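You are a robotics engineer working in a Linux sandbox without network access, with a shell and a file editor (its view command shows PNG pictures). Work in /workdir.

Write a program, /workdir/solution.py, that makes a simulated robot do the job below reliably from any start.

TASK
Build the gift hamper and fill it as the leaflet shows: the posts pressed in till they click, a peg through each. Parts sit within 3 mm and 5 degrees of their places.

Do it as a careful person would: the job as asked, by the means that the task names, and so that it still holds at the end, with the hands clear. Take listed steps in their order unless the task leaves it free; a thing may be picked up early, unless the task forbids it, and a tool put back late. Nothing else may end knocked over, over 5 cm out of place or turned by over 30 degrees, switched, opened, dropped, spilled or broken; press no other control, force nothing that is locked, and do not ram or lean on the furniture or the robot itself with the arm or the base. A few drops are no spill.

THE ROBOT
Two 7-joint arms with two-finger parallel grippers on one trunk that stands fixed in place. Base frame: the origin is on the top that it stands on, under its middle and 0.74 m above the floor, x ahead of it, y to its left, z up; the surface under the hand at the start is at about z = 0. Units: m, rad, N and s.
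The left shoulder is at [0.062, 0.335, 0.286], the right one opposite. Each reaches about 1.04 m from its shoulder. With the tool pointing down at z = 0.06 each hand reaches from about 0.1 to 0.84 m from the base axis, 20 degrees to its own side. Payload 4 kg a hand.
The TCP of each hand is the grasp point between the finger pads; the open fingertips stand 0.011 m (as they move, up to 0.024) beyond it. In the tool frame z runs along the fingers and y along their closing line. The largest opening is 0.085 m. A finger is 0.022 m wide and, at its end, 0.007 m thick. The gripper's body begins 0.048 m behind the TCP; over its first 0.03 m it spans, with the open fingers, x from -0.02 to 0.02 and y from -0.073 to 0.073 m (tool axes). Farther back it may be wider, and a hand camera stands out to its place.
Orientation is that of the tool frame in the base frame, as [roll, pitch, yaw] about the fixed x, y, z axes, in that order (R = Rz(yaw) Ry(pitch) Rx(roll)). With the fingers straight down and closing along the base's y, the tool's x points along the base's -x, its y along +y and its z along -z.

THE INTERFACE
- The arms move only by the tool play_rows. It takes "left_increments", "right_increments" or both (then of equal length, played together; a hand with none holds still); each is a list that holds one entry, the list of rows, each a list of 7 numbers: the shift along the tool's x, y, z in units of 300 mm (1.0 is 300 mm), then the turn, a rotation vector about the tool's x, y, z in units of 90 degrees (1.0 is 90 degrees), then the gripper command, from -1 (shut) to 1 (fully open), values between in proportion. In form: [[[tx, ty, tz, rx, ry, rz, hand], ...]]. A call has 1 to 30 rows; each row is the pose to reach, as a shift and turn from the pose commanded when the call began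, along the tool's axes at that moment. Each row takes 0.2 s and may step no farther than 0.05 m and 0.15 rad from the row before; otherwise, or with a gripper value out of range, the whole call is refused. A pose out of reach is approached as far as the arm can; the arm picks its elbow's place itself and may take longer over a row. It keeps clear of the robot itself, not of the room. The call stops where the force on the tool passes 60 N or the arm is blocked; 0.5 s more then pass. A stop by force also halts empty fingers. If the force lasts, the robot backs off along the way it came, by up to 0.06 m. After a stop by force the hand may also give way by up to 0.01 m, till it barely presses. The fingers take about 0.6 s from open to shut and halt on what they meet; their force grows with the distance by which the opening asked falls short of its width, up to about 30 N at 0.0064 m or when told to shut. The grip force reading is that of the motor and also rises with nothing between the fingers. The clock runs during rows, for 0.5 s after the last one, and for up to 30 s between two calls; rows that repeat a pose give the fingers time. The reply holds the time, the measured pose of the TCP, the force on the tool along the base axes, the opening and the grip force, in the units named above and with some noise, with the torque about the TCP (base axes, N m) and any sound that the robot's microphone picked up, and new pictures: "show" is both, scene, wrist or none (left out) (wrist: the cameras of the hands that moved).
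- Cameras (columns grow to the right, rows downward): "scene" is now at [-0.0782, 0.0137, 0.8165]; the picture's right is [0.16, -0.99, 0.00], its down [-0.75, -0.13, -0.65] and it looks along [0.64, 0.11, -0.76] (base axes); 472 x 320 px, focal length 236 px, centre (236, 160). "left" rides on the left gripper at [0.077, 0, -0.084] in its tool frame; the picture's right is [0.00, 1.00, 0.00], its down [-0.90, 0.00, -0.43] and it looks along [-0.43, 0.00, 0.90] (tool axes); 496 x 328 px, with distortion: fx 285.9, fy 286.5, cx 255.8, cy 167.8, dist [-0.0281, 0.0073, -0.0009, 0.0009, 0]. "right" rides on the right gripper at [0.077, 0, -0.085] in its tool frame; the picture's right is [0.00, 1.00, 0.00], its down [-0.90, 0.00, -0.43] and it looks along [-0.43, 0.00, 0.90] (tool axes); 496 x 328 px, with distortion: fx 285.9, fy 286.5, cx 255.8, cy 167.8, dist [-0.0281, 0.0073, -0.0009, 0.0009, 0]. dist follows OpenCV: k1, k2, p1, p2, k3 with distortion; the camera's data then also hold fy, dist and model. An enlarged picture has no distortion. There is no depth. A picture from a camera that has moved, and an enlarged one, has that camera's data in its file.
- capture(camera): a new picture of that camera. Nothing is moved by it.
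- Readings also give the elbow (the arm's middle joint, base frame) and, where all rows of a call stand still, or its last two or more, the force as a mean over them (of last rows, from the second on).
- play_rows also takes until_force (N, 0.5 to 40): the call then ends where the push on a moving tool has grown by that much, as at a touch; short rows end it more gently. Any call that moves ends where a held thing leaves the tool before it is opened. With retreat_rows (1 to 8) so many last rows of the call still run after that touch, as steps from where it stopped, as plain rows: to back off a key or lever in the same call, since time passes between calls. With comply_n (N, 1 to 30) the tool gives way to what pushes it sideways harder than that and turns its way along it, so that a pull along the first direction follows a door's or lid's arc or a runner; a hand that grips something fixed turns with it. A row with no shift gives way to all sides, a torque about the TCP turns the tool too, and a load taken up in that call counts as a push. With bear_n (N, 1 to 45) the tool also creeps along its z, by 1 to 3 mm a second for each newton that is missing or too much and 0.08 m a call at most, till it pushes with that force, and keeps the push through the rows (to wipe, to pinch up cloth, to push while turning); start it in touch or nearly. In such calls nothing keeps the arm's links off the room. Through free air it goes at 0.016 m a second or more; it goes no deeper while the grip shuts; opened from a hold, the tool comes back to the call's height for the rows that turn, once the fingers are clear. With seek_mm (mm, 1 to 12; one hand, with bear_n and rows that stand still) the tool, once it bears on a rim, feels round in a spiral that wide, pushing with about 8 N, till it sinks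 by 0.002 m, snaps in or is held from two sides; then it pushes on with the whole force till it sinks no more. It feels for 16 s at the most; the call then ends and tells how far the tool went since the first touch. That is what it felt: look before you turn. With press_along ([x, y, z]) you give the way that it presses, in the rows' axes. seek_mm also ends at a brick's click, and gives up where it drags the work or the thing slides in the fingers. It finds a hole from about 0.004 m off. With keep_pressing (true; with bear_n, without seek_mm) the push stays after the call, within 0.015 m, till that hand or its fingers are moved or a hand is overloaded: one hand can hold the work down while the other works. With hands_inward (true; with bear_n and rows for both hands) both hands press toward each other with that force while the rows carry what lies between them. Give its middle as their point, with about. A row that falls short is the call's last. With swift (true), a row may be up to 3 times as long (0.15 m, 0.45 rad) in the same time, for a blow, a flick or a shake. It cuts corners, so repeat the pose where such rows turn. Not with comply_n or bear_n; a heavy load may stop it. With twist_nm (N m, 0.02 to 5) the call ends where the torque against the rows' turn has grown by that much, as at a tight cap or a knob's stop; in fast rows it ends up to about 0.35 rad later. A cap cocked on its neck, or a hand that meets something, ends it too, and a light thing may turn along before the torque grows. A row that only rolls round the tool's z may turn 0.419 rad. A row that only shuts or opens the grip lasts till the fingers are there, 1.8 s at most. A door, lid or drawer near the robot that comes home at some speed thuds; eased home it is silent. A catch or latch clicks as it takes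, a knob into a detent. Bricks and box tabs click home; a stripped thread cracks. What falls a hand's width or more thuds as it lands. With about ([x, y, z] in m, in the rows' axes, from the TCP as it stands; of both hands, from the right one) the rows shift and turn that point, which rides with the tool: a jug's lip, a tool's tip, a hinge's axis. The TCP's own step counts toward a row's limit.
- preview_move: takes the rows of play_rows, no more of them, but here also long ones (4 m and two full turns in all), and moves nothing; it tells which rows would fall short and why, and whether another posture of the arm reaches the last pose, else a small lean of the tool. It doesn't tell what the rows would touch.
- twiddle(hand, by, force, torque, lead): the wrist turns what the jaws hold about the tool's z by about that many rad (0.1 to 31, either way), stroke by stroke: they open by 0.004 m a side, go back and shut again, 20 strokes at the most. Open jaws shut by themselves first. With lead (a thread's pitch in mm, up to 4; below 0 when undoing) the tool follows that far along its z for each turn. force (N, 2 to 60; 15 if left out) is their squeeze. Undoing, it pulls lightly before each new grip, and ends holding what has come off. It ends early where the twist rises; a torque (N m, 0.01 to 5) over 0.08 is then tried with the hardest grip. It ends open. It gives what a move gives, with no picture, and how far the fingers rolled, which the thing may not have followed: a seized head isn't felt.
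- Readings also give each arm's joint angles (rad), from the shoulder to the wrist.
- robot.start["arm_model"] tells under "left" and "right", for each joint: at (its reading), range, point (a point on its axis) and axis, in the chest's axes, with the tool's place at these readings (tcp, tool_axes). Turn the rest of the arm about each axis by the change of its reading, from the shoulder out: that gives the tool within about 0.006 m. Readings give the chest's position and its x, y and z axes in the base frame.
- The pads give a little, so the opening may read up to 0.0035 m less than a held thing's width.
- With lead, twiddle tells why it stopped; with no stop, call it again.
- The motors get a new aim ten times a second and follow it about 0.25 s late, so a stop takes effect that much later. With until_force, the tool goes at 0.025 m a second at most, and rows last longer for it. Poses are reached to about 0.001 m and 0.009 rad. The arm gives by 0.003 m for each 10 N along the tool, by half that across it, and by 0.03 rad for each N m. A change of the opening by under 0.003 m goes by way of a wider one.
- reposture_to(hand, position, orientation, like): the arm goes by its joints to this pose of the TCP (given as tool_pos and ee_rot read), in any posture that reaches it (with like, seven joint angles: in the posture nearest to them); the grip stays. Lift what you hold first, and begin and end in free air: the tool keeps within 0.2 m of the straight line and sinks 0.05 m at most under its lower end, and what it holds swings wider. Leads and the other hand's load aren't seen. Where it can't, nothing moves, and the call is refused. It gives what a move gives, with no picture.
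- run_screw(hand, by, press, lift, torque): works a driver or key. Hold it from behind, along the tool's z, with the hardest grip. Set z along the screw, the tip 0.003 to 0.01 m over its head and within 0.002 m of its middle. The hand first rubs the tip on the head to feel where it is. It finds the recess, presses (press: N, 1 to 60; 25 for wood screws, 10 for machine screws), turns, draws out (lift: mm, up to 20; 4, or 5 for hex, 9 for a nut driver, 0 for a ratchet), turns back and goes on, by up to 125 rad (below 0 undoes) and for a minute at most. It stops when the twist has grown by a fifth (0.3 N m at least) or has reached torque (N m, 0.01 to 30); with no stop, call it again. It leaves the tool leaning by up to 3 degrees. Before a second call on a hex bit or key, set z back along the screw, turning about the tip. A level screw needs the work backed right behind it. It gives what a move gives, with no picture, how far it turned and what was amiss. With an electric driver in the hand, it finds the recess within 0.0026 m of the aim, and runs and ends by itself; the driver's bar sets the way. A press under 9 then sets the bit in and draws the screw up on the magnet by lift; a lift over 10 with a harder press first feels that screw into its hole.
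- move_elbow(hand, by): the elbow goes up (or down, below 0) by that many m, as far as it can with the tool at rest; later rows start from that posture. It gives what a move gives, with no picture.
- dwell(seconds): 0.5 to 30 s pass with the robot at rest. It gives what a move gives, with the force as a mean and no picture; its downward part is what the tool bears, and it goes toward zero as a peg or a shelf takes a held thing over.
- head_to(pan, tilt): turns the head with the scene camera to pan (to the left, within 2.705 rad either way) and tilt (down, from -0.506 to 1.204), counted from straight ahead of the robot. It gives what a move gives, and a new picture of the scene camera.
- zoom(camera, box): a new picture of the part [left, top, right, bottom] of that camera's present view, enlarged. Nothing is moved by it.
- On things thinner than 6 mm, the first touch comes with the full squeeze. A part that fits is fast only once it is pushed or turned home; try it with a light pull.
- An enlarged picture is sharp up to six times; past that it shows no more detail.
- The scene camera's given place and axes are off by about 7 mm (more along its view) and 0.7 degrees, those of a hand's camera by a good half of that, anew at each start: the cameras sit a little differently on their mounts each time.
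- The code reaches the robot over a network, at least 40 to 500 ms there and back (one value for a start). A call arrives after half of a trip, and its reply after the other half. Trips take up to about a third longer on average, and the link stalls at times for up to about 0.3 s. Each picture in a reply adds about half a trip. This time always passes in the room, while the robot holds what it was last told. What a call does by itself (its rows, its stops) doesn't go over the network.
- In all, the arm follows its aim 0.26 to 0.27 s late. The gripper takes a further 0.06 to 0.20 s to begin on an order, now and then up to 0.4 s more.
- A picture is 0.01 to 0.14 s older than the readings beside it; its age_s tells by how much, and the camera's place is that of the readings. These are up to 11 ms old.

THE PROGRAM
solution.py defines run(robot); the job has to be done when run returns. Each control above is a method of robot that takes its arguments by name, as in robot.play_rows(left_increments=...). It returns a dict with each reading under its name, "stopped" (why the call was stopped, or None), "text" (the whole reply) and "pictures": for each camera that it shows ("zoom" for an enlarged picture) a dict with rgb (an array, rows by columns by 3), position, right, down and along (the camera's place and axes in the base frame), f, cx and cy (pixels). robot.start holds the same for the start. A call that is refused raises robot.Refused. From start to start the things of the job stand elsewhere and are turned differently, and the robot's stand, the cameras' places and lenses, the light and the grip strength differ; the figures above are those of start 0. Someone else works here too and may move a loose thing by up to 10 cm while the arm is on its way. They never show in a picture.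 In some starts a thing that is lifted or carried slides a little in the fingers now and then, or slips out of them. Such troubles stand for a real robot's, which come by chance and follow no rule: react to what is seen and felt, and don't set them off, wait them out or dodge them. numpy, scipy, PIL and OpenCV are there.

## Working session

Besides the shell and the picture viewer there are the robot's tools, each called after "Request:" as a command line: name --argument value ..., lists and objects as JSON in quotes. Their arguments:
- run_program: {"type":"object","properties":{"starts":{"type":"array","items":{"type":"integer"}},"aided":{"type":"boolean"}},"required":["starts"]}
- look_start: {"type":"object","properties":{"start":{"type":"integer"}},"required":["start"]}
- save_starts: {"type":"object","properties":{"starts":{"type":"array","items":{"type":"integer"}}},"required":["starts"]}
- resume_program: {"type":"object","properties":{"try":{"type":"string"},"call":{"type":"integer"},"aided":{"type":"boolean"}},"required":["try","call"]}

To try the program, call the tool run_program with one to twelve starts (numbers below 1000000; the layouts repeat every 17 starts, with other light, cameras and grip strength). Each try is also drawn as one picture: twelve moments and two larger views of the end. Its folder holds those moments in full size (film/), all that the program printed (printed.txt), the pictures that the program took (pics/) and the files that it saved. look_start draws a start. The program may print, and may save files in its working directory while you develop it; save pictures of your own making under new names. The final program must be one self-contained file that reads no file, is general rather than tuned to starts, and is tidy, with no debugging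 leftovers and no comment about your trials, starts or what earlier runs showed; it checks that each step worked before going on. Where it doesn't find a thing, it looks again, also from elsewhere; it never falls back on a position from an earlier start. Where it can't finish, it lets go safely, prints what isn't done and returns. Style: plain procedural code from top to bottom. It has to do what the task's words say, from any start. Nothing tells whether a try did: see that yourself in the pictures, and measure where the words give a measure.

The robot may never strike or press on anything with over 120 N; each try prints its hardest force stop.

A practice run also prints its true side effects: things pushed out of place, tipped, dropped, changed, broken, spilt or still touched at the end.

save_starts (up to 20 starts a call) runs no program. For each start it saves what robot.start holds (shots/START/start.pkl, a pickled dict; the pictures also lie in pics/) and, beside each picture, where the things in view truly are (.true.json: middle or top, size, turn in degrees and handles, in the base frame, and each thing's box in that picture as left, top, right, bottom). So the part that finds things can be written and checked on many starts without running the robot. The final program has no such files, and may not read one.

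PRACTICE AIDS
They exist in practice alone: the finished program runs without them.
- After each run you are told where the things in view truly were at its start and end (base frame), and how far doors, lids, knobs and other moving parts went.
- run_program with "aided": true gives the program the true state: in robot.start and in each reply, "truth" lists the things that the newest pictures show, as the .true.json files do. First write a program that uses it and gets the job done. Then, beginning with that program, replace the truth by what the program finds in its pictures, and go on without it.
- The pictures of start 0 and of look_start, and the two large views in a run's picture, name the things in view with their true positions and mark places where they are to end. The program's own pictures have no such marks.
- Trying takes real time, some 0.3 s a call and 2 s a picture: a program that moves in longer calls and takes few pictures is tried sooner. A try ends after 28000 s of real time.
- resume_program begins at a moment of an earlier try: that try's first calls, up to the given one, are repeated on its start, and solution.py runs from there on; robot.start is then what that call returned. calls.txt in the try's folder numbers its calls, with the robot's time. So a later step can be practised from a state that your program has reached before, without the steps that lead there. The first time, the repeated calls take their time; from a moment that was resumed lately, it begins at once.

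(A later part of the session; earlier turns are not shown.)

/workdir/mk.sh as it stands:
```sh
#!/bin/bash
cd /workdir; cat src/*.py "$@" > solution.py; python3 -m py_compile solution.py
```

```bash
cd /workdir; sed -n '700,873p' runs/022_start200/log.txt | grep -v "lined up\|hamper v\|missing\|zoom" | grep -v "pale jar v\[[0-9]*, [0-9]*, [0-9]*\] su=.*-[12]\.[0-9]*\] \[" | cut -c1-150 | head -110
```

```text
 > look_round cpu 64
   #348 t=596 l n=17  [543.2 135.4 178.8] F [-0.4, -0.8, -0.2] T [0.03, 0.0, -0.03] o=43.6/0 j3=-0.33
   #349 t=597 l n=1  [543.2 135.4 178.6] F [-0.6, 0.3, -0.2] T [0.01, 0.0, -0.02] o=85.2/0 j3=-0.33
   #351 t=600 l n=13  [553.1 162.2 179.1] F [0.2, 0.8, -0.5] T [-0.07, -0.01, -0.02] o=85.2/0 j3=0.03
   #352 t=603 l n=12  [560.9 184.8 178.3] F [0.4, -0.3, -0.7] T [-0.03, 0.01, 0.01] o=85.2/0 j3=0.33
   #354 t=606 l n=13  [576.9 153.6 179.5] F [-0.1, -0.2, 0.8] T [-0.03, 0.02, -0.01] o=85.2/0 j3=-0.01
  fit[210] pale jar v[350, 353, 355] su=0.83 col=0.99 d=[-2.4  -0.45 -0.23] [ 0.2 -0.5  0. ] at [564.6 154.6  19.7]
  fit[213] pale jar v[353, 355, 350] su=0.81 col=0.99 d=[-1.97 -0.24 -2.4 ] [  6.2 -12.2   0. ] at [564.4 155.   19.5]
  fit[214] pale jar v[353, 355, 350] su=0.53 col=0.99 d=[-2.34 -0.69 -3.31] [ -7.9 -21.8   0. ] at [564.9 154.6  18.6]
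  fit[216] pale jar v[355, 350, 353] su=0.42 col=0.99 d=[-0.44  2.43 -3.22] [ 46.5 -37.9  -0.1] at [561.6 156.3  18.7]
 SEATED pale jar miss=2.5 [-2.4  -0.45 -0.23] [ 0.2 -0.5  0. ]
 > recover cpu 66
 > survey cpu 66
   #356 t=612 l n=16  [496.  599.1 344.1] F [0.2, -1.1, 0.6] T [0.0, 0.0, -0.01] o=85.2/0 j3=0.16
   #357 t=616 r n=17  [579.7  -0.7 339.4] F [0.3, 0.4, -0.5] T [-0.01, 0.02, -0.01] o=85.1/0 j3=-0.03
   #359 t=618 r n=10  [ 579.1 -278.7  336.9] F [0.2, 0.3, -0.1] T [0.01, 0.03, 0.01] o=85.1/0 j3=-0.02
   #361 t=620 r n=7  [ 500.2 -453.3  341.2] F [0.6, -0.6, 0.2] T [-0.01, 0.01, 0.01] o=85.1/0 j3=0.08
   #362 t=622 l n=5  [581.  517.4 337.9] F [-0.1, 0.6, -0.1] T [0.01, -0.01, 0.0] o=85.2/0 j3=0.10
   #364 t=625 l n=9  [579.7 266.  340.1] F [1.3, -0.8, -0.3] T [-0.05, 0.01, -0.02] o=85.2/0 j3=0.04
 > hunt pale jar cpu 67
 LOCATE[0] pale jar v[358, 360, 363, 365] merit=0.302 middle [564.7 154.6  49.4] z-row [-0.02  0.09  1.  ]
 > look_round cpu 76
   #366 t=637 l n=7  [530.6 164.6 213.2] F [-0.1, -0.4, 0.3] T [0.0, -0.01, -0.02] o=85.2/0 j3=-0.08
   #368 t=641 l n=14  [539.2 123.2 212.8] F [0.2, 0.4, -0.3] T [0.0, 0.0, -0.02] o=85.2/0 j3=-0.42
   #370 t=644 l n=13  [554.4 162.2 214.3] F [-0.1, -0.7, 0.1] T [0.01, 0.0, -0.01] o=85.2/0 j3=-0.08
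   #371 t=647 l n=12  [565.3 194.  213.4] F [-0.6, 0.8, -0.5] T [0.01, 0.0, 0.04] o=85.2/0 j3=0.21
   #373 t=650 l n=13  [586.7 148.  216.4] F [0.8, -0.8, -0.8] T [0.0, -0.02, 0.0] o=85.2/0 j3=-0.10
  fit[221] pale jar v[367, 369, 372, 374] su=0.81 col=0.99 d=[ 0.34 -0.11  0.02] [ 9.5 -8.1 -0. ] at [564.7 154.9  19.7]
STEP 6 pale jar call 374 cpu 77
 > choose pale jar cpu 77
 > take pale jar left cost=1.2 open=45 grasp=[ 0.    0.   54.39] [2221.4 2221.4    0. ] cpu 91
   #375 t=667 l n=1  [586.6 148.  216.5] F [-0.1, -0.5, -0.1] T [0.0, -0.04, -0.01] o=45.2/0 j3=-0.10
   #376 t=668 l n=6  [565.6 153.4 135. ] F [0.8, -0.6, -0.9] T [0.01, -0.03, 0.0] o=45.2/0 j3=0.04
  fit[222] pale jar v[377] su=0.84 col=0.11 d=[-0.04  0.33  0.84] [ 3.9 -4.8  0. ] at [565.  155.   20.6]
   #378 t=670 l n=4  [564.3 157.6  97.1] F [-0.7, -0.4, 0.4] T [0.0, -0.01, 0.01] o=45.2/0 j3=0.04
  fit[223] pale jar v[379] su=0.84 col=0.00 d=[ 0.2   0.4  -0.09] [ 2.9  1.1 -0. ] at [565.5 154.9  20.5]
   #380 t=671 l n=2  [566.5 155.5  94.7] F [0.2, 0.3, 0.0] T [-0.03, 0.0, 0.02] o=45.2/0 j3=0.04
   #381 t=672 l n=2  [565.5 155.3  94.9] F [-0.3, -1.2, 0.4] T [-0.02, 0.0, 0.0] o=45.2/0 j3=0.04
   #382 t=673 l n=2  [565.9 153.4  94.7] F [0.1, -0.9, -0.5] T [-0.01, -0.02, 0.03] o=45.2/0 j3=0.03
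   #383 t=674 l n=2  [565.9 153.9  95.1] F [0.3, 0.1, -0.8] T [0.01, -0.01, 0.03] o=45.2/0 j3=0.04
   #384 t=676 l n=7 {'until_force': 5} [565.9 154.7  74.4] F [0.8, 0.2, 0.4] T [-0.04, -0.02, 0.01] o=45.2/0 j3=0.04
   #385 t=678 l n=1  [566.1 154.8  74.5] F [-0.4, -0.2, 0.7] T [0.02, -0.02, -0.02] o=40.0/41 j3=0.04
   #386 t=680 l n=7  [565.9 154.2 134.3] F [0.5, -0.4, -0.4] T [0.01, 0.0, 0.02] o=40.0/40 j3=0.04
  fit[224] pale jar v[387] su=0.78 col=0.01 d=[-0.06  0.79 -0.54] [ 2.2  0.1 -0. ] at [565.9 153.5  80. ]
  fit[225] pale jar v[387] su=0.80 col=0.01 d=[-0.06  0.86 -0.97] [15.2  0.1 -0. ] at [566.  153.5  79.5]
  fit[226] pale jar v[387] su=0.80 col=0.01 d=[-0.06  0.87 -1.03] [16.8  0.1 -0. ] at [566.  153.5  79.5]
 LOAD moved 1.0mm 2mrad [-0.06  0.79 -0.54] [ 2.2  0.1 -0. ]
 > set_down cpu 92
   #388 t=684 l n=17  [568.9 302.2  95.6] F [0.5, 0.6, -0.3] T [-0.03, -0.01, 0.03] o=40.0/40 j3=0.38
  fit[227] pale jar v[389] su=0.69 col=0.99 d=[ 0.02  0.72 -0.55] [ 1.5 -0.2  0. ] at [569.9 302.1  41.7]
  fit[228] pale jar v[389] su=0.77 col=0.99 d=[ 0.02  0.79 -0.96] [16.6 -0.8 -0. ] at [570.  302.2  41.2]
  fit[229] pale jar v[389] su=0.77 col=0.99 d=[ 0.02  0.8  -1.01] [18.4 -0.8 -0. ] at [570.  302.2  41.2]
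 LOAD moved 0.4mm 14mrad [ 0.09 -0.   -0.42] [14.4 -1.   0. ]
   #390 t=686 l n=4  [571.  300.3  65. ] F [-0.4, 0.1, -0.3] T [-0.04, -0.01, 0.0] o=40.0/40 j3=0.34
   #391 t=688 l n=11 {'until_force': 3} [569.9 300.   55. ] F [0.6, -0.4, 0.6] T [-0.01, 0.01, 0.05] o=40.0/40 j3=0.34 stopped in row 10 (left hand): 
 > let_go cpu 92
   #392 t=689 l n=1  [569.8 300.   54.9] F [0.2, 0.6, -0.5] T [0.04, -0.02, 0.0] o=43.9/0 j3=0.34
   #393 t=691 l n=5  [571.1 299.8 113.9] F [0.1, 1.0, -1.5] T [0.02, 0.0, 0.02] o=43.9/0 j3=0.37
 > overview cpu 92
   #394 t=695 l n=15  [567.1 248.6 143.9] F [0.3, -0.4, 0.6] T [0.03, 0.01, 0.0] o=43.9/0 j3=-0.04
   #395 t=698 l n=15  [553.7 197.5 174.4] F [-0.2, 0.1, -0.1] T [0.02, 0.04, -0.05] o=43.9/0 j3=-0.47
   #396 t=699 l move_elbow {'by': 0.1} [553.3 197.6 174.6] F [-0.3, 0.1, 0.6] T [0.0, -0.01, 0.01] o=43.9/0 j3=-0.29 left hand out of reach, approache
   #397 t=703 l n=14  [540.4 154.1 199.5] F [0.3, 0.8, 0.2] T [-0.01, -0.02, 0.03] o=43.9/0 j3=-0.66
   #398 t=704 l move_elbow {'by': 0.1} [539.4 154.5 199.2] F [-0.2, 0.2, 0.2] T [-0.03, 0.01, 0.0] o=43.9/0 j3=-0.28 left hand out of reach, approache
   #399 t=706 l n=1  [539.5 154.8 199.3] F [-0.3, 0.1, -0.3] T [-0.02, -0.02, -0.01] o=85.0/0 j3=-0.28
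 > take pale jar left cost=1.7 open=54 grasp=[ 0.    0.   54.39] [2221.4 2221.4    0. ] cpu 92
   #401 t=707 l n=1  [539.5 154.8 199.2] F [-0.1, 0.6, -0.4] T [-0.02, 0.0, 0.03] o=54.1/0 j3=-0.28
   #402 t=711 l n=15  [558.2 203.5 169.4] F [-0.2, 0.0, -0.6] T [0.02, 0.0, -0.02] o=54.1/0 j3=0.12
   #403 t=714 l n=15  [565.2 254.7 139.1] F [-0.1, 0.3, -0.1] T [0.0, -0.01, 0.01] o=54.1/0 j3=0.54
   #404 t=715 l move_elbow {'by': 0.1} [565.7 254.2 139.1] F [-0.3, 0.8, 0.1] T [0.01, -0.01, -0.01] o=54.1/0 j3=0.44 left hand out of reach, approach
   #405 t=719 l n=14  [570.5 298.3 115.1] F [0.1, -0.4, 0.2] T [0.03, 0.0, 0.03] o=54.1/0 j3=0.76
   #406 t=720 l move_elbow {'by': 0.1} [570.7 298.3 115.2] F [-1.1, 0.0, -0.4] T [0.0, 0.01, -0.04] o=54.1/0 j3=0.39 left hand out of reach, approache
  fit[231] pale jar v[407] su=0.73 col=0.99 d=[ 0.08 -0.75  0.  ] [ 0. -0.  0.] at [570.1 298.5   0. ]
   #408 t=722 l n=4  [569.6 300.2  74.3] F [0.7, 1.0, -0.5] T [0.04, -0.02, 0.02] o=54.1/0 j3=0.37
  fit[232] pale jar v[409] su=0.77 col=0.99 d=[-0.07  0.44  0.  ] [-0.  0.  0.] at [570.  298.9   0. ]
   #410 t=723 l n=2  [569.6 299.2  74.2] F [0.1, -0.6, 0.4] T [0.01, 0.01, -0.03] o=54.1/0 j3=0.37
   #411 t=725 l n=7 {'until_force': 5} [569.  299.1  53.7] F [0.1, 0.0, 0.1] T [-0.02, 0.02, 0.03] o=54.1/0 j3=0.35
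   #412 t=727 l n=1  [569.2 299.   54.4] F [-0.5, -0.6, -1.0] T [-0.02, 0.05, 0.0] o=40.1/41 j3=0.35
   #413 t=729 l n=7  [568.1 297.6 115.1] F [-0.3, -0.4, 0.3] T [-0.04, 0.05, -0.01] o=40.1/41 j3=0.39
  fit[233] pale jar v[414] su=0.72 col=0.99 d=[ 0.02  0.46 -0.19] [ 1.6 -0.4 -0. ] at [568.3 297.3  60.8]
  fit[234] pale jar v[414] su=0.79 col=0.99 d=[ 0.06  0.65 -0.34] [14.6 -1.2 -0. ] at [568.4 297.4  60.6]
  fit[235] pale jar v[414] su=0.77 col=0.99 d=[ 0.06  0.67 -0.37] [16.2 -1.2 -0. ] at [568.4 297.5  60.6]
 LOAD moved 0.5mm 2mrad [ 0.02  0.46 -0.19] [ 1.6 -0.4 -0. ]
 > seat_part pale jar cpu 93
 > aim_at_seat pale jar cpu 93
   #415 t=732 l n=15  [572.5 253.4 145.5] F [-0.5, -0.5, -1.8] T [-0.02, 0.02, -0.03] o=40.1/41 j3=0.01
   #416 t=736 l n=15  [569.2 203.7 154.5] F [0.4, 0.1, -0.9] T [0.0, -0.03, 0.01] o=40.1/41 j3=-0.44
   #417 t=740 l n=15  [565.1 158.1 162.5] F [-0.4, -0.2, -2.3] T [0.03, 0.01, 0.02] o=40.1/41 j3=-0.81
   #418 t=742 l move_elbow {'by': 0.1} [564.9 158.  162.6] F [-0.1, 0.3, -1.3] T [0.0, -0.01, 0.0] o=40.1/40 j3=-0.22 left hand out of reach, approach
  fit[236] pale jar v[419] su=0.69 col=0.24 d=[-0.06  0.56 -0.17] [ 1.7 -0.1 -0. ] at [564.1 157.6 108.4]
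  fit[237] pale jar v[419] su=0.78 col=0.24 d=[-0.04  0.81 -0.28] [15.9 -1.  -0. ] at [563.8 157.6 108.3]
  fit[238] pale jar v[419] su=0.77 col=0.24 d=[-0.04  0.84 -0.31] [17.7 -1.1 -0. ] at [563.8 157.6 108.3]
 LOAD moved 0.4mm 14mrad [-0.06  0.35 -0.09] [14.3 -0.6 -0. ]
   #420 t=743 l n=4  [565.2 157.3 127.4] F [0.2, 0.4, -0.7] T [0.02, -0.03, 0.0] o=40.1/40 j3=-0.22
  fit[239] pale jar v[421] su=0.78 col=0.23 d=[ 0.04 -0.02 -0.  ] [-0.  -0.6 -0. ] at [565.2 157.3  73.1]
  fit[240] pale jar v[421] su=0.81 col=0.23 d=[ 0.08 -0.03 -0.01] [-0.2 -1.8  0. ] at [565.2 157.3  73.1]
  fit[241] pale jar v[421] su=0.79 col=0.23 d=[ 0.08 -0.03 -0.01] [-0.2 -1.8  0. ] at [565.2 157.3  73.1]
 LOAD moved 0.1mm 1mrad [ 0.04 -0.02 -0.  ] [-0.  -0.6 -0. ]
  fit[243] deep tray v[400, 419, 421] su=0.93 col=0.68 d=[0.09 0.   0.08] [ 0.3 -0.   0.6] at [538.3 117.8  11.3]
   #422 t=745 l n=2  [563.5 156.9 126.4] F [-0.4, -0.4, -1.2] T [0.04, -0.03, -0.03] o=40.1/40 j3=-0.22
   #423 t=746 l n=2  [563.1 157.7 126. ] F [0.3, 0.2, -1.2] T [0.01, 0.0, 0.0] o=40.1/41 j3=-0.22
   #424 t=747 l n=2  [564.2 158.1 126.5] F [0.5, 0.2, -0.7] T [-0.05, 0.01, -0.03] o=40.1/40 j3=-0.22
 > enter pale jar cpu 94
   #425 t=749 l n=6 {'until_force': 3} [563.2 158.6 120.5] F [-0.6, 0.2, -0.1] T [0.01, 0.0, 0.02] o=40.1/40 j3=-0.22
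 > push_home pale jar cpu 94
   #426 t=754 l n=24 {'until_force': 6} [563.9 157.7  74.8] F [-0.1, -0.7, 0.6] T [-0.02, 0.04, 0.03] o=40.1/41 j3=-0.19
 > let_go cpu 94
   #427 t=755 l n=1  [563.7 158.   73.6] F [-0.4, -0.4, 0.6] T [-0.02, 0.02, 0.0] o=44.1/0 j3=-0.19
   #428 t=757 l n=5  [563.8 158.9 134.4] F [-0.6, 0.2, -0.4] T [0.05, 0.0, 0.03] o=44.1/0 j3=-0.22
 > look_round cpu 94
```

```bash
cd /workdir; ./mk.sh dev/tail.py; rm -rf dev/src_bak_024; cp -r src dev/src_bak_024; df -h /workdir | tail -1
```

```text
/dev/vda        252G  9.7G   72G  12% /
```

Request:
run_program --starts '[300,301,302,303,304,305,306,307,308,309,310,311]'

```text
start 300: the program ran to its end; ended at 1404 s after 787 calls; force stops 0; side effects: none; picture: runs/024_start300/film.png
truly, at the start (base frame, m): hamper plinth middle [0.573, 0.13, 0.008], turned 88.0 degrees; deep hamper tray middle [0.462, 0.352, 0.03], turned 88.0 degrees; shallow hamper tray middle [0.492, -0.085, 0.021], turned -178.0 degrees; long notched divider middle [0.693, 0.106, 0.02], turned 87.0 degrees; short notched divider middle [0.719, 0.105, 0.02], turned 87.0 degrees; plain divider middle [0.771, 0.103, 0.018], turned 87.0 degrees; plain divider middle [0.745, 0.104, 0.018], turned 87.0 degrees; small dark honey jar middle [0.662, 0.293, 0.021], turned 67.0 degrees; small dark honey jar middle [0.761, 0.355, 0.021], turned -49.0 degrees; small pale honey jar middle [0.789, 0.261, 0.021], turned -36.0 degrees; small pale honey jar middle [0.674, 0.617, 0.021], turned 42.0 degrees; red tea bar middle [0.692, 0.471, 0.012], turned 138.0 degrees; green tea bar middle [0.395, 0.518, 0.012], turned -170.0 degrees; blue tea bar middle [0.495, 0.563, 0.012], turned 0.0 degrees;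 hamper lid middle [0.606, -0.313, 0.014], turned 165.0 degrees; hamper handle rail middle [0.787, -0.097, 0.007], turned 95.0 degrees
truly, at the end (base frame, m): hamper plinth middle [0.573, 0.129, 0.008], turned 88.0 degrees; deep hamper tray middle [0.573, 0.128, 0.041], turned -92.0 degrees; shallow hamper tray middle [0.574, 0.129, 0.086], turned 88.0 degrees; long notched divider middle [0.573, 0.129, 0.035], turned 88.0 degrees; short notched divider middle [0.573, 0.129, 0.035], turned -2.0 degrees; small dark honey jar middle [0.546, 0.167, 0.041], turned 64.0 degrees; small dark honey jar middle [0.6, 0.09, 0.041], turned -6.0 degrees; small pale honey jar middle [0.603, 0.165, 0.041], turned -38.0 degrees; small pale honey jar middle [0.543, 0.092, 0.041], turned 130.0 degrees; red tea bar middle [0.572, 0.078, 0.086], turned 88.0 degrees; green tea bar middle [0.574, 0.129, 0.086], turned -93.0 degrees; blue tea bar middle [0.577, 0.179, 0.086], turned -93.0 degrees; hamper lid middle [0.573, 0.129, 0.114], turned -92.0 degrees; bamboo peg middle [0.577, 0.217, 0.175], turned -92.0 degrees; bamboo peg middle [0.57, 0.043, 0.175], turned -93.0 degrees; hamper handle rail middle [0.573, 0.13, 0.163], turned 88.0 degrees
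The hamper is built and filled.

start 301: the program ran to its end; ended at 1508 s after 815 calls; force stops 0; side effects: none; picture: runs/024_start301/film.png
truly, at the start (base frame, m): hamper plinth middle [0.573, 0.113, 0.008], turned 91.0 degrees; deep hamper tray middle [0.441, 0.353, 0.03], turned 24.0 degrees; shallow hamper tray middle [0.535, -0.119, 0.021], turned 90.0 degrees; long notched divider middle [0.708, 0.112, 0.02], turned 81.0 degrees; short notched divider middle [0.734, 0.108, 0.02], turned 81.0 degrees; plain divider middle [0.785, 0.099, 0.018], turned 81.0 degrees; plain divider middle [0.76, 0.104, 0.018], turned 81.0 degrees; small dark honey jar middle [0.758, 0.478, 0.021], turned 73.0 degrees; small dark honey jar middle [0.628, 0.35, 0.021], turned 35.0 degrees; small pale honey jar middle [0.61, 0.491, 0.021], turned -15.0 degrees; small pale honey jar middle [0.409, 0.198, 0.021], turned 55.0 degrees; red tea bar middle [0.372, 0.537, 0.012], turned 170.0 degrees; green tea bar middle [0.753, 0.33, 0.012], turned 35.0 degrees; blue tea bar middle [0.676, 0.609, 0.012], turned -113.0 degrees; hamper lid middle [0.555, -0.308, 0.014], turned 16.0 degrees; bamboo peg middle [0.713, -0.32, 0.005], turned 92.0 degrees
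truly, at the end (base frame, m): hamper plinth middle [0.573, 0.114, 0.008], turned 91.0 degrees; deep hamper tray middle [0.573, 0.114, 0.041], turned -89.0 degrees; shallow hamper tray middle [0.572, 0.114, 0.086], turned -89.0 degrees; long notched divider middle [0.572, 0.115, 0.035], turned 91.0 degrees; short notched divider middle [0.572, 0.114, 0.035], turned 1.0 degrees; plain divider middle [0.571, 0.139, 0.087], turned -179.0 degrees; plain divider middle [0.572, 0.088, 0.087], turned -179.0 degrees; small dark honey jar middle [0.602, 0.078, 0.041], turned 52.0 degrees; small dark honey jar middle [0.543, 0.152, 0.041], turned -9.0 degrees; small pale honey jar middle [0.6, 0.152, 0.041], turned -81.0 degrees; small pale honey jar middle [0.545, 0.076, 0.041], turned 169.0 degrees; red tea bar middle [0.573, 0.063, 0.086], turned -89.0 degrees; green tea bar middle [0.572, 0.113, 0.086], turned 92.0 degrees; blue tea bar middle [0.571, 0.165, 0.086], turned -88.0 degrees; hamper lid middle [0.572, 0.115, 0.114], turned 91.0 degrees; bamboo peg middle [0.575, 0.026, 0.175], turned 91.0 degrees
Setback with the red bar: the red bar slipped out of the fingers.
The hamper is built and filled.

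start 302: the program ran to its end; ended at 1458 s after 849 calls; force stops 0; side effects: none; picture: runs/024_start302/film.png
truly, at the start (base frame, m): hamper plinth middle [0.538, 0.12, 0.008], turned 94.0 degrees; deep hamper tray middle [0.544, 0.329, 0.03], turned 92.0 degrees; shallow hamper tray middle [0.509, -0.167, 0.021], turned 82.0 degrees; long notched divider middle [0.681, 0.113, 0.02], turned 100.0 degrees; short notched divider middle [0.706, 0.118, 0.02], turned 100.0 degrees; plain divider middle [0.758, 0.127, 0.018], turned 100.0 degrees; plain divider middle [0.732, 0.122, 0.018], turned 100.0 degrees; small dark honey jar middle [0.665, 0.312, 0.021], turned 59.0 degrees; small dark honey jar middle [0.789, 0.542, 0.021], turned 59.0 degrees; small pale honey jar middle [0.771, 0.248, 0.021], turned 51.0 degrees; small pale honey jar middle [0.403, 0.522, 0.021], turned -110.0 degrees; red tea bar middle [0.695, 0.442, 0.012], turned 171.0 degrees; green tea bar middle [0.579, 0.459, 0.012], turned -104.0 degrees; blue tea bar middle [0.525, 0.591, 0.012], turned -41.0 degrees; hamper lid middle [0.548, -0.334, 0.014], turned 1.0 degrees; hamper handle rail middle [0.753, -0.103, 0.007], turned 89.0 degrees
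truly, at the end (base frame, m): hamper plinth middle [0.539, 0.119, 0.008], turned 94.0 degrees; deep hamper tray middle [0.54, 0.12, 0.041], turned 94.0 degrees; shallow hamper tray middle [0.539, 0.119, 0.086], turned 94.0 degrees; long notched divider middle [0.54, 0.119, 0.035], turned 94.0 degrees; short notched divider middle [0.539, 0.12, 0.035], turned 4.0 degrees; plain divider middle [0.54, 0.094, 0.087], turned -176.0 degrees; small dark honey jar middle [0.509, 0.154, 0.041], turned 17.0 degrees; small dark honey jar middle [0.571, 0.085, 0.041], turned 152.0 degrees; small pale honey jar middle [0.565, 0.158, 0.041], turned 33.0 degrees; small pale honey jar middle [0.514, 0.079, 0.041], turned -172.0 degrees; red tea bar middle [0.543, 0.068, 0.086], turned 94.0 degrees; green tea bar middle [0.54, 0.119, 0.086], turned -86.0 degrees; blue tea bar middle [0.535, 0.169, 0.086], turned -86.0 degrees; hamper lid middle [0.538, 0.119, 0.114], turned 94.0 degrees; bamboo peg middle [0.545, 0.031, 0.175], turned 94.0 degrees; bamboo peg middle [0.533, 0.207, 0.175], turned -86.0 degrees
The hamper is built and filled.

start 303: the program ran to its end; ended at 1780 s after 998 calls; force stops 0; side effects: none; picture: runs/024_start303/film.png
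truly, at the start (base frame, m): hamper plinth middle [0.511, 0.138, 0.008], turned 177.0 degrees; deep hamper tray middle [0.443, 0.33, 0.03], turned -178.0 degrees; shallow hamper tray middle [0.498, -0.07, 0.021], turned -101.0 degrees; long notched divider middle [0.655, 0.095, 0.02], turned 91.0 degrees; short notched divider middle [0.681, 0.096, 0.02], turned 91.0 degrees; plain divider middle [0.733, 0.096, 0.018], turned 91.0 degrees; plain divider middle [0.707, 0.096, 0.018], turned 91.0 degrees; small dark honey jar middle [0.605, 0.338, 0.021], turned 75.0 degrees; small dark honey jar middle [0.8, 0.276, 0.021], turned -6.0 degrees; small pale honey jar middle [0.709, 0.247, 0.021], turned 110.0 degrees; red tea bar middle [0.714, 0.386, 0.012], turned -141.0 degrees; green tea bar middle [0.476, 0.565, 0.012], turned -10.0 degrees; blue tea bar middle [0.604, 0.507, 0.012], turned -4.0 degrees; hamper lid middle [0.543, -0.308, 0.014], turned 82.0 degrees; bamboo peg middle [0.704, -0.329, 0.005], turned 155.0 degrees; bamboo peg middle [0.719, -0.367, 0.005], turned 173.0 degrees
truly, at the end (base frame, m): hamper plinth middle [0.511, 0.137, 0.008], turned 177.0 degrees; deep hamper tray middle [0.511, 0.138, 0.041], turned 177.0 degrees; shallow hamper tray middle [0.51, 0.139, 0.086], turned 178.0 degrees; long notched divider middle [0.511, 0.138, 0.035], turned 177.0 degrees; short notched divider middle [0.511, 0.138, 0.035], turned 87.0 degrees; plain divider middle [0.485, 0.139, 0.087], turned 88.0 degrees; plain divider middle [0.536, 0.138, 0.087], turned 88.0 degrees; small dark honey jar middle [0.473, 0.113, 0.041], turned -84.0 degrees; small dark honey jar middle [0.549, 0.164, 0.041], turned 126.0 degrees; small pale honey jar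 middle [0.548, 0.108, 0.041], turned 63.0 degrees; red tea bar middle [0.56, 0.136, 0.086], turned 177.0 degrees; green tea bar middle [0.509, 0.138, 0.086], turned 178.0 degrees; blue tea bar middle [0.458, 0.142, 0.086], turned 177.0 degrees; hamper lid middle [0.51, 0.138, 0.114], turned -2.0 degrees; bamboo peg middle [0.598, 0.133, 0.175], turned 178.0 degrees; bamboo peg middle [0.423, 0.141, 0.175], turned -2.0 degrees
Setback with the deep tray: the deep tray is not where it was.
Setback with the peg: the peg does not lie in the fingers as it should.
The hamper is built and filled.

start 304: the program ran to its end; ended at 1485 s after 796 calls; force stops 0; side effects: none; picture: runs/024_start304/film.png
truly, at the start (base frame, m): hamper plinth middle [0.572, 0.131, 0.008], turned 87.0 degrees; deep hamper tray middle [0.505, 0.343, 0.03], turned 91.0 degrees; shallow hamper tray middle [0.501, -0.086, 0.021], turned 104.0 degrees; long notched divider middle [0.685, 0.108, 0.02], turned 93.0 degrees; short notched divider middle [0.711, 0.11, 0.02], turned 93.0 degrees; plain divider middle [0.763, 0.112, 0.018], turned 93.0 degrees; plain divider middle [0.737, 0.111, 0.018], turned 93.0 degrees; small dark honey jar middle [0.662, 0.434, 0.021], turned 80.0 degrees; small dark honey jar middle [0.63, 0.295, 0.021], turned -89.0 degrees; small pale honey jar middle [0.728, 0.245, 0.021], turned 119.0 degrees; small pale honey jar middle [0.741, 0.347, 0.021], turned 5.0 degrees; red tea bar middle [0.741, 0.549, 0.012], turned 31.0 degrees; green tea bar middle [0.449, 0.531, 0.012], turned -135.0 degrees; blue tea bar middle [0.583, 0.546, 0.012], turned -159.0 degrees; hamper lid middle [0.546, -0.301, 0.014], turned 100.0 degrees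; bamboo peg middle [0.714, -0.276, 0.005], turned -122.0 degrees
truly, at the end (base frame, m): hamper plinth middle [0.573, 0.13, 0.008], turned 87.0 degrees; deep hamper tray middle [0.573, 0.131, 0.041], turned -93.0 degrees; shallow hamper tray middle [0.573, 0.13, 0.086], turned -93.0 degrees; long notched divider middle [0.573, 0.131, 0.035], turned -93.0 degrees; short notched divider middle [0.573, 0.131, 0.035], turned -3.0 degrees; plain divider middle [0.574, 0.155, 0.087], turned 177.0 degrees; plain divider middle [0.572, 0.105, 0.087], turned 177.0 degrees; small dark honey jar middle [0.546, 0.17, 0.041], turned 144.0 degrees; small dark honey jar middle [0.599, 0.091, 0.041], turned -114.0 degrees; small pale honey jar middle [0.543, 0.095, 0.041], turned 26.0 degrees; small pale honey jar middle [0.602, 0.167, 0.041], turned -65.0 degrees; red tea bar middle [0.57, 0.081, 0.086], turned 87.0 degrees; green tea bar middle [0.574, 0.13, 0.086], turned -93.0 degrees; blue tea bar middle [0.576, 0.181, 0.086], turned -93.0 degrees; hamper lid middle [0.573, 0.131, 0.114], turned 87.0 degrees; bamboo peg middle [0.568, 0.043, 0.175], turned -93.0 degrees
The hamper is built and filled.

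start 305: the program ran to its end; ended at 1625 s after 906 calls; force stops 0; side effects: none; picture: runs/024_start305/film.png
truly, at the start (base frame, m): hamper plinth middle [0.533, 0.162, 0.008], turned 77.0 degrees; deep hamper tray middle [0.442, 0.416, 0.03], turned -115.0 degrees; shallow hamper tray middle [0.514, -0.115, 0.021], turned -87.0 degrees; long notched divider middle [0.703, 0.145, 0.02], turned 82.0 degrees; short notched divider middle [0.729, 0.141, 0.02], turned 82.0 degrees; plain divider middle [0.78, 0.135, 0.018], turned 82.0 degrees; plain divider middle [0.754, 0.138, 0.018], turned 82.0 degrees; small dark honey jar middle [0.599, 0.363, 0.021], turned -78.0 degrees; small dark honey jar middle [0.768, 0.299, 0.021], turned 176.0 degrees; small pale honey jar middle [0.769, 0.391, 0.021], turned 39.0 degrees; small pale honey jar middle [0.683, 0.321, 0.021], turned -21.0 degrees; red tea bar middle [0.742, 0.552, 0.012], turned 126.0 degrees; green tea bar middle [0.407, 0.597, 0.012], turned 60.0 degrees; blue tea bar middle [0.617, 0.579, 0.012], turned -18.0 degrees; hamper lid middle [0.556, -0.327, 0.014], turned -16.0 degrees; bamboo peg middle [0.724, -0.259, 0.005], turned -127.0 degrees
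truly, at the end (base frame, m): hamper plinth middle [0.532, 0.16, 0.008], turned 78.0 degrees; deep hamper tray middle [0.532, 0.16, 0.041], turned -102.0 degrees; shallow hamper tray middle [0.532, 0.159, 0.086], turned -102.0 degrees; long notched divider middle [0.532, 0.16, 0.035], turned 78.0 degrees; short notched divider middle [0.531, 0.16, 0.035], turned -12.0 degrees; plain divider middle [0.537, 0.184, 0.087], turned 168.0 degrees; plain divider middle [0.526, 0.134, 0.087], turned 168.0 degrees; small dark honey jar middle [0.512, 0.202, 0.041], turned -23.0 degrees; small dark honey jar middle [0.553, 0.117, 0.041], turned -174.0 degrees; small pale honey jar middle [0.567, 0.191, 0.041], turned 40.0 degrees; small pale honey jar middle [0.496, 0.129, 0.041], turned -10.0 degrees; red tea bar middle [0.522, 0.108, 0.086], turned 77.0 degrees; green tea bar middle [0.533, 0.159, 0.086], turned 78.0 degrees; blue tea bar middle [0.544, 0.208, 0.086], turned -103.0 degrees; hamper lid middle [0.531, 0.159, 0.114], turned 78.0 degrees; bamboo peg middle [0.513, 0.073, 0.175], turned -103.0 degrees
Setback with the pale jar: the pale jar slipped out of the fingers.
The hamper is built and filled.

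start 306: the program ran to its end; ended at 1182 s after 616 calls; force stops 0; side effects: none; picture: runs/024_start306/film.png
truly, at the start (base frame, m): hamper plinth middle [0.512, 0.126, 0.008], turned 100.0 degrees; deep hamper tray middle [0.491, 0.374, 0.03], turned 106.0 degrees; shallow hamper tray middle [0.484, -0.096, 0.021], turned 86.0 degrees; long notched divider middle [0.654, 0.087, 0.02], turned 95.0 degrees; short notched divider middle [0.68, 0.089, 0.02], turned 95.0 degrees; plain divider middle [0.732, 0.094, 0.018], turned 95.0 degrees; plain divider middle [0.706, 0.092, 0.018], turned 95.0 degrees; small dark honey jar middle [0.663, 0.355, 0.021], turned 152.0 degrees; small dark honey jar middle [0.78, 0.431, 0.021], turned 68.0 degrees; small pale honey jar middle [0.675, 0.224, 0.021], turned -88.0 degrees; small pale honey jar middle [0.76, 0.31, 0.021], turned -124.0 degrees; red tea bar middle [0.706, 0.559, 0.012], turned -177.0 degrees; green tea bar middle [0.432, 0.561, 0.012], turned -17.0 degrees; blue tea bar middle [0.642, 0.46, 0.012], turned 3.0 degrees; hamper lid middle [0.549, -0.313, 0.014], turned -167.0 degrees; bamboo peg middle [0.699, -0.253, 0.005], turned -108.0 degrees
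truly, at the end (base frame, m): hamper plinth middle [0.512, 0.128, 0.008], turned 100.0 degrees; deep hamper tray middle [0.512, 0.128, 0.041], turned 100.0 degrees; shallow hamper tray middle [0.512, 0.128, 0.086], turned -80.0 degrees; long notched divider middle [0.512, 0.128, 0.035], turned 100.0 degrees; short notched divider middle [0.511, 0.129, 0.035], turned 10.0 degrees; plain divider middle [0.516, 0.103, 0.087], turned -170.0 degrees; plain divider middle [0.615, 0.117, 0.002], turned 106.0 degrees; small dark honey jar middle [0.476, 0.159, 0.041], turned -175.0 degrees; small dark honey jar middle [0.545, 0.096, 0.041], turned 78.0 degrees; small pale honey jar middle [0.491, 0.085, 0.041], turned -78.0 degrees; small pale honey jar middle [0.531, 0.17, 0.041], turned -113.0 degrees; red tea bar middle [0.706, 0.559, 0.012], turned -177.0 degrees; green tea bar middle [0.432, 0.561, 0.012], turned -17.0 degrees; blue tea bar middle [0.642, 0.46, 0.012], turned 3.0 degrees; hamper lid middle [0.549, -0.313, 0.014], turned -167.0 degrees; bamboo peg middle [0.699, -0.253, 0.005], turned -108.0 degrees
Setback with the plain divider: the plain divider slipped out of the fingers.
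Setback with the plain divider: no way was found to bring the plain divider to its place.
Setback with the plain divider: no way was found to bring the plain divider to its place.
Setback with the plain divider: no way was found to bring the plain divider to its place.
Setback with the plain divider: no way was found to bring the plain divider to its place.
Setback with the plain divider: no way was found to bring the plain divider to its place.
Setback with the plain divider: no way was found to bring the plain divider to its place.
Setback with the plain divider: no way was found to bring the plain divider to its place.
Setback with the plain divider: no way was found to bring the plain divider to its place.
Not done: plain divider, red bar, green bar, blue bar, lid, post, post, rail, peg, peg.

start 307: the program ran to its end; ended at 2124 s after 1038 calls; force stops 0; side effects: none; picture: runs/024_start307/film.png
truly, at the start (base frame, m): hamper plinth middle [0.516, 0.107, 0.008], turned 91.0 degrees; deep hamper tray middle [0.461, 0.346, 0.03], turned -21.0 degrees; shallow hamper tray middle [0.509, -0.113, 0.021], turned 85.0 degrees; long notched divider middle [0.656, 0.122, 0.02], turned 86.0 degrees; short notched divider middle [0.682, 0.12, 0.02], turned 86.0 degrees; plain divider middle [0.734, 0.116, 0.018], turned 86.0 degrees; plain divider middle [0.708, 0.118, 0.018], turned 86.0 degrees; small dark honey jar middle [0.751, 0.279, 0.021], turned 145.0 degrees; small dark honey jar middle [0.435, 0.589, 0.021], turned -38.0 degrees; small pale honey jar middle [0.623, 0.436, 0.021], turned -36.0 degrees; small pale honey jar middle [0.722, 0.382, 0.021], turned 61.0 degrees; red tea bar middle [0.733, 0.537, 0.012], turned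 50.0 degrees; green tea bar middle [0.455, 0.473, 0.012], turned 92.0 degrees; blue tea bar middle [0.587, 0.622, 0.012], turned -50.0 degrees; hamper lid middle [0.513, -0.309, 0.014], turned -109.0 degrees; bamboo peg middle [0.729, -0.249, 0.005], turned 38.0 degrees
truly, at the end (base frame, m): hamper plinth middle [0.519, 0.087, 0.008], turned 91.0 degrees; deep hamper tray middle [0.519, 0.086, 0.041], turned -89.0 degrees; shallow hamper tray middle [0.519, 0.085, 0.086], turned -89.0 degrees; long notched divider middle [0.519, 0.086, 0.035], turned 91.0 degrees; short notched divider middle [0.52, 0.086, 0.035], turned -179.0 degrees; plain divider middle [0.518, 0.111, 0.087], turned 1.0 degrees; plain divider middle [0.519, 0.06, 0.087], turned 1.0 degrees; small dark honey jar middle [0.548, 0.051, 0.041], turned 169.0 degrees; small dark honey jar middle [0.49, 0.123, 0.041], turned -59.0 degrees; small pale honey jar middle [0.546, 0.124, 0.041], turned -80.0 degrees; small pale honey jar middle [0.492, 0.049, 0.041], turned -144.0 degrees; red tea bar middle [0.521, 0.036, 0.086], turned 91.0 degrees; green tea bar middle [0.519, 0.086, 0.086], turned -89.0 degrees; blue tea bar middle [0.518, 0.137, 0.086], turned -89.0 degrees; hamper lid middle [0.518, 0.086, 0.114], turned -89.0 degrees; bamboo peg middle [0.52, -0.001, 0.175], turned 90.0 degrees
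Setback with the deep tray: the deep tray slipped out of the fingers.
Setback with the pale jar: the pale jar slipped out of the fingers.
Setback with the green bar: the green bar slipped out of the fingers.
Setback with the blue bar: the blue bar does not sit in its place.
Setback with the blue bar: the fingers did not close on the blue bar.
The hamper is built and filled.

start 308: the program ran to its end; ended at 1840 s after 921 calls; force stops 0; side effects: none; picture: runs/024_start308/film.png
truly, at the start (base frame, m): hamper plinth middle [0.566, 0.114, 0.008], turned 88.0 degrees; deep hamper tray middle [0.439, 0.335, 0.03], turned -84.0 degrees; shallow hamper tray middle [0.494, -0.098, 0.021], turned 85.0 degrees; long notched divider middle [0.686, 0.151, 0.02], turned 93.0 degrees; short notched divider middle [0.712, 0.152, 0.02], turned 93.0 degrees; plain divider middle [0.764, 0.155, 0.018], turned 93.0 degrees; plain divider middle [0.738, 0.153, 0.018], turned 93.0 degrees; small dark honey jar middle [0.69, 0.292, 0.021], turned -66.0 degrees; small dark honey jar middle [0.447, 0.072, 0.021], turned -175.0 degrees; small pale honey jar middle [0.778, 0.292, 0.021], turned 24.0 degrees; small pale honey jar middle [0.589, 0.389, 0.021], turned -179.0 degrees; red tea bar middle [0.754, 0.473, 0.012], turned -153.0 degrees; green tea bar middle [0.502, 0.505, 0.012], turned 85.0 degrees; blue tea bar middle [0.62, 0.491, 0.012], turned 162.0 degrees; hamper lid middle [0.588, -0.304, 0.014], turned -73.0 degrees; bamboo peg middle [0.759, -0.262, 0.005], turned 138.0 degrees
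truly, at the end (base frame, m): hamper plinth middle [0.565, 0.113, 0.008], turned 88.0 degrees; deep hamper tray middle [0.564, 0.113, 0.041], turned -92.0 degrees; shallow hamper tray middle [0.564, 0.113, 0.086], turned -92.0 degrees; long notched divider middle [0.564, 0.113, 0.035], turned -92.0 degrees; short notched divider middle [0.564, 0.113, 0.035], turned -2.0 degrees; plain divider middle [0.565, 0.139, 0.087], turned 178.0 degrees; plain divider middle [0.563, 0.088, 0.087], turned 178.0 degrees; small dark honey jar middle [0.536, 0.151, 0.041], turned -63.0 degrees; small dark honey jar middle [0.59, 0.076, 0.041], turned -173.0 degrees; small pale honey jar middle [0.594, 0.148, 0.041], turned 0.0 degrees; small pale honey jar middle [0.534, 0.077, 0.041], turned -136.0 degrees; red tea bar middle [0.563, 0.063, 0.086], turned -92.0 degrees; green tea bar middle [0.565, 0.114, 0.086], turned 88.0 degrees; blue tea bar middle [0.566, 0.164, 0.086], turned 88.0 degrees; hamper lid middle [0.563, 0.114, 0.114], turned -92.0 degrees; bamboo peg middle [0.569, 0.2, 0.175], turned -92.0 degrees
Setback with the dark jar: the dark jar does not lie in the fingers as it should.
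Setback with the dark jar: the dark jar slipped out of the fingers.
The hamper is built and filled.

start 309: the program ran to its end; ended at 2064 s after 1099 calls; force stops 0; side effects: none; picture: runs/024_start309/film.png
truly, at the start (base frame, m): hamper plinth middle [0.537, 0.115, 0.008], turned 91.0 degrees; deep hamper tray middle [0.468, 0.321, 0.03], turned 15.0 degrees; shallow hamper tray middle [0.499, -0.097, 0.021], turned 80.0 degrees; long notched divider middle [0.703, 0.174, 0.02], turned 101.0 degrees; short notched divider middle [0.728, 0.179, 0.02], turned 101.0 degrees; plain divider middle [0.779, 0.188, 0.018], turned 101.0 degrees; plain divider middle [0.754, 0.183, 0.018], turned 101.0 degrees; small dark honey jar middle [0.407, 0.482, 0.021], turned -35.0 degrees; small dark honey jar middle [0.547, 0.489, 0.021], turned -150.0 degrees; small pale honey jar middle [0.611, 0.273, 0.021], turned 146.0 degrees; small pale honey jar middle [0.463, 0.569, 0.021], turned -143.0 degrees; red tea bar middle [0.725, 0.36, 0.012], turned 158.0 degrees; green tea bar middle [0.642, 0.467, 0.012], turned 7.0 degrees; blue tea bar middle [0.723, 0.513, 0.012], turned -160.0 degrees; hamper lid middle [0.493, -0.319, 0.014], turned 108.0 degrees; bamboo peg middle [0.669, -0.362, 0.005], turned 102.0 degrees
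truly, at the end (base frame, m): hamper plinth middle [0.54, 0.084, 0.008], turned 92.0 degrees; deep hamper tray middle [0.54, 0.084, 0.041], turned -88.0 degrees; shallow hamper tray middle [0.541, 0.084, 0.086], turned 92.0 degrees; long notched divider middle [0.54, 0.083, 0.035], turned 92.0 degrees; short notched divider middle [0.54, 0.084, 0.035], turned 2.0 degrees; plain divider middle [0.539, 0.109, 0.087], turned -178.0 degrees; plain divider middle [0.541, 0.058, 0.087], turned -178.0 degrees; small dark honey jar middle [0.57, 0.048, 0.041], turned -32.0 degrees; small dark honey jar middle [0.509, 0.121, 0.041], turned -169.0 degrees; small pale honey jar middle [0.567, 0.124, 0.041], turned 103.0 degrees; small pale honey jar middle [0.513, 0.047, 0.041], turned -118.0 degrees; red tea bar middle [0.542, 0.034, 0.086], turned 92.0 degrees; green tea bar middle [0.541, 0.085, 0.086], turned 92.0 degrees; blue tea bar middle [0.541, 0.134, 0.086], turned -88.0 degrees; hamper lid middle [0.541, 0.084, 0.114], turned 92.0 degrees; bamboo peg middle [0.544, -0.005, 0.175], turned -88.0 degrees
Setback with the blue bar: the blue bar does not sit in its place.
Setback with the blue bar: the fingers did not close on the blue bar.
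Setback with the blue bar: the blue bar does not sit in its place.
Setback with the blue bar: the fingers did not close on the blue bar.
Setback with the peg: the peg slipped out of the fingers.
Setback with the peg: the peg slipped out of the fingers.
The hamper is built and filled.

start 310: the program ran to its end; ended at 1457 s after 809 calls; force stops 0; side effects: none; picture: runs/024_start310/film.png
truly, at the start (base frame, m): hamper plinth middle [0.525, 0.127, 0.008], turned -177.0 degrees; deep hamper tray middle [0.448, 0.321, 0.03], turned 172.0 degrees; shallow hamper tray middle [0.512, -0.074, 0.021], turned 72.0 degrees; long notched divider middle [0.702, 0.114, 0.02], turned 88.0 degrees; short notched divider middle [0.728, 0.113, 0.02], turned 88.0 degrees; plain divider middle [0.78, 0.111, 0.018], turned 88.0 degrees; plain divider middle [0.754, 0.112, 0.018], turned 88.0 degrees; small dark honey jar middle [0.76, 0.262, 0.021], turned -26.0 degrees; small dark honey jar middle [0.454, 0.448, 0.021], turned 76.0 degrees; small pale honey jar middle [0.597, 0.261, 0.021], turned -144.0 degrees; small pale honey jar middle [0.483, 0.517, 0.021], turned 177.0 degrees; red tea bar middle [0.72, 0.421, 0.012], turned -114.0 degrees; green tea bar middle [0.766, 0.523, 0.012], turned 62.0 degrees; blue tea bar middle [0.62, 0.587, 0.012], turned -93.0 degrees; hamper lid middle [0.56, -0.323, 0.014], turned -92.0 degrees; bamboo peg middle [0.741, -0.382, 0.005], turned 116.0 degrees
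truly, at the end (base frame, m): hamper plinth middle [0.526, 0.127, 0.008], turned -177.0 degrees; deep hamper tray middle [0.527, 0.128, 0.041], turned -177.0 degrees; shallow hamper tray middle [0.526, 0.128, 0.086], turned -177.0 degrees; long notched divider middle [0.527, 0.128, 0.035], turned 3.0 degrees; short notched divider middle [0.527, 0.127, 0.035], turned 93.0 degrees; plain divider middle [0.501, 0.127, 0.087], turned 93.0 degrees; plain divider middle [0.551, 0.13, 0.087], turned 93.0 degrees; small dark honey jar middle [0.563, 0.159, 0.041], turned -91.0 degrees; small dark honey jar middle [0.491, 0.099, 0.041], turned -168.0 degrees; small pale honey jar middle [0.488, 0.154, 0.041], turned 39.0 degrees; small pale honey jar middle [0.566, 0.102, 0.041], turned 67.0 degrees; red tea bar middle [0.576, 0.131, 0.086], turned -177.0 degrees; green tea bar middle [0.525, 0.129, 0.086], turned 3.0 degrees; blue tea bar middle [0.475, 0.125, 0.086], turned -176.0 degrees; hamper lid middle [0.526, 0.129, 0.114], turned 3.0 degrees; bamboo peg middle [0.438, 0.123, 0.175], turned -177.0 degrees
Setback with the peg: the peg is not where it was.
The hamper is built and filled.

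start 311: the program ran to its end; ended at 2060 s after 1034 calls; force stops 0; side effects: none; picture: runs/024_start311/film.png
truly, at the start (base frame, m): hamper plinth middle [0.516, 0.124, 0.008], turned 79.0 degrees; deep hamper tray middle [0.518, 0.34, 0.03], turned 90.0 degrees; shallow hamper tray middle [0.516, -0.094, 0.021], turned 96.0 degrees; long notched divider middle [0.715, 0.178, 0.02], turned 85.0 degrees; short notched divider middle [0.741, 0.176, 0.02], turned 85.0 degrees; plain divider middle [0.793, 0.171, 0.018], turned 85.0 degrees; plain divider middle [0.767, 0.173, 0.018], turned 85.0 degrees; small dark honey jar middle [0.766, 0.462, 0.021], turned 170.0 degrees; small dark honey jar middle [0.635, 0.295, 0.021], turned 57.0 degrees; small pale honey jar middle [0.797, 0.345, 0.021], turned -142.0 degrees; small pale honey jar middle [0.659, 0.372, 0.021], turned 100.0 degrees; red tea bar middle [0.7, 0.511, 0.012], turned 178.0 degrees; green tea bar middle [0.44, 0.501, 0.012], turned -179.0 degrees; blue tea bar middle [0.574, 0.529, 0.012], turned -23.0 degrees; hamper lid middle [0.528, -0.29, 0.014], turned -89.0 degrees; bamboo peg middle [0.782, -0.273, 0.005], turned 114.0 degrees
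truly, at the end (base frame, m): hamper plinth middle [0.516, 0.123, 0.008], turned 80.0 degrees; deep hamper tray middle [0.516, 0.124, 0.041], turned 80.0 degrees; shallow hamper tray middle [0.516, 0.124, 0.086], turned -100.0 degrees; long notched divider middle [0.515, 0.124, 0.035], turned 80.0 degrees; short notched divider middle [0.515, 0.124, 0.035], turned -10.0 degrees; plain divider middle [0.52, 0.149, 0.087], turned 170.0 degrees; plain divider middle [0.512, 0.098, 0.087], turned -10.0 degrees; small dark honey jar middle [0.537, 0.083, 0.041], turned 160.0 degrees; small dark honey jar middle [0.494, 0.165, 0.041], turned -43.0 degrees; small pale honey jar middle [0.55, 0.156, 0.041], turned 7.0 degrees; small pale honey jar middle [0.482, 0.093, 0.041], turned -122.0 degrees; red tea bar middle [0.508, 0.074, 0.086], turned -101.0 degrees; green tea bar middle [0.516, 0.124, 0.086], turned 80.0 degrees; blue tea bar middle [0.525, 0.173, 0.086], turned -101.0 degrees; hamper lid middle [0.517, 0.124, 0.114], turned -100.0 degrees; bamboo peg middle [0.5, 0.036, 0.175], turned 80.0 degrees
Setback with the pale jar: the pale jar does not sit in its place.
Setback with the pale jar: the pale jar is not where it was.
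Setback with the post: the post slipped out of the fingers.
Setback with the rail: the rail slipped out of the fingers.
Setback with the peg: the peg slipped out of the fingers.
The hamper is built and filled.
```

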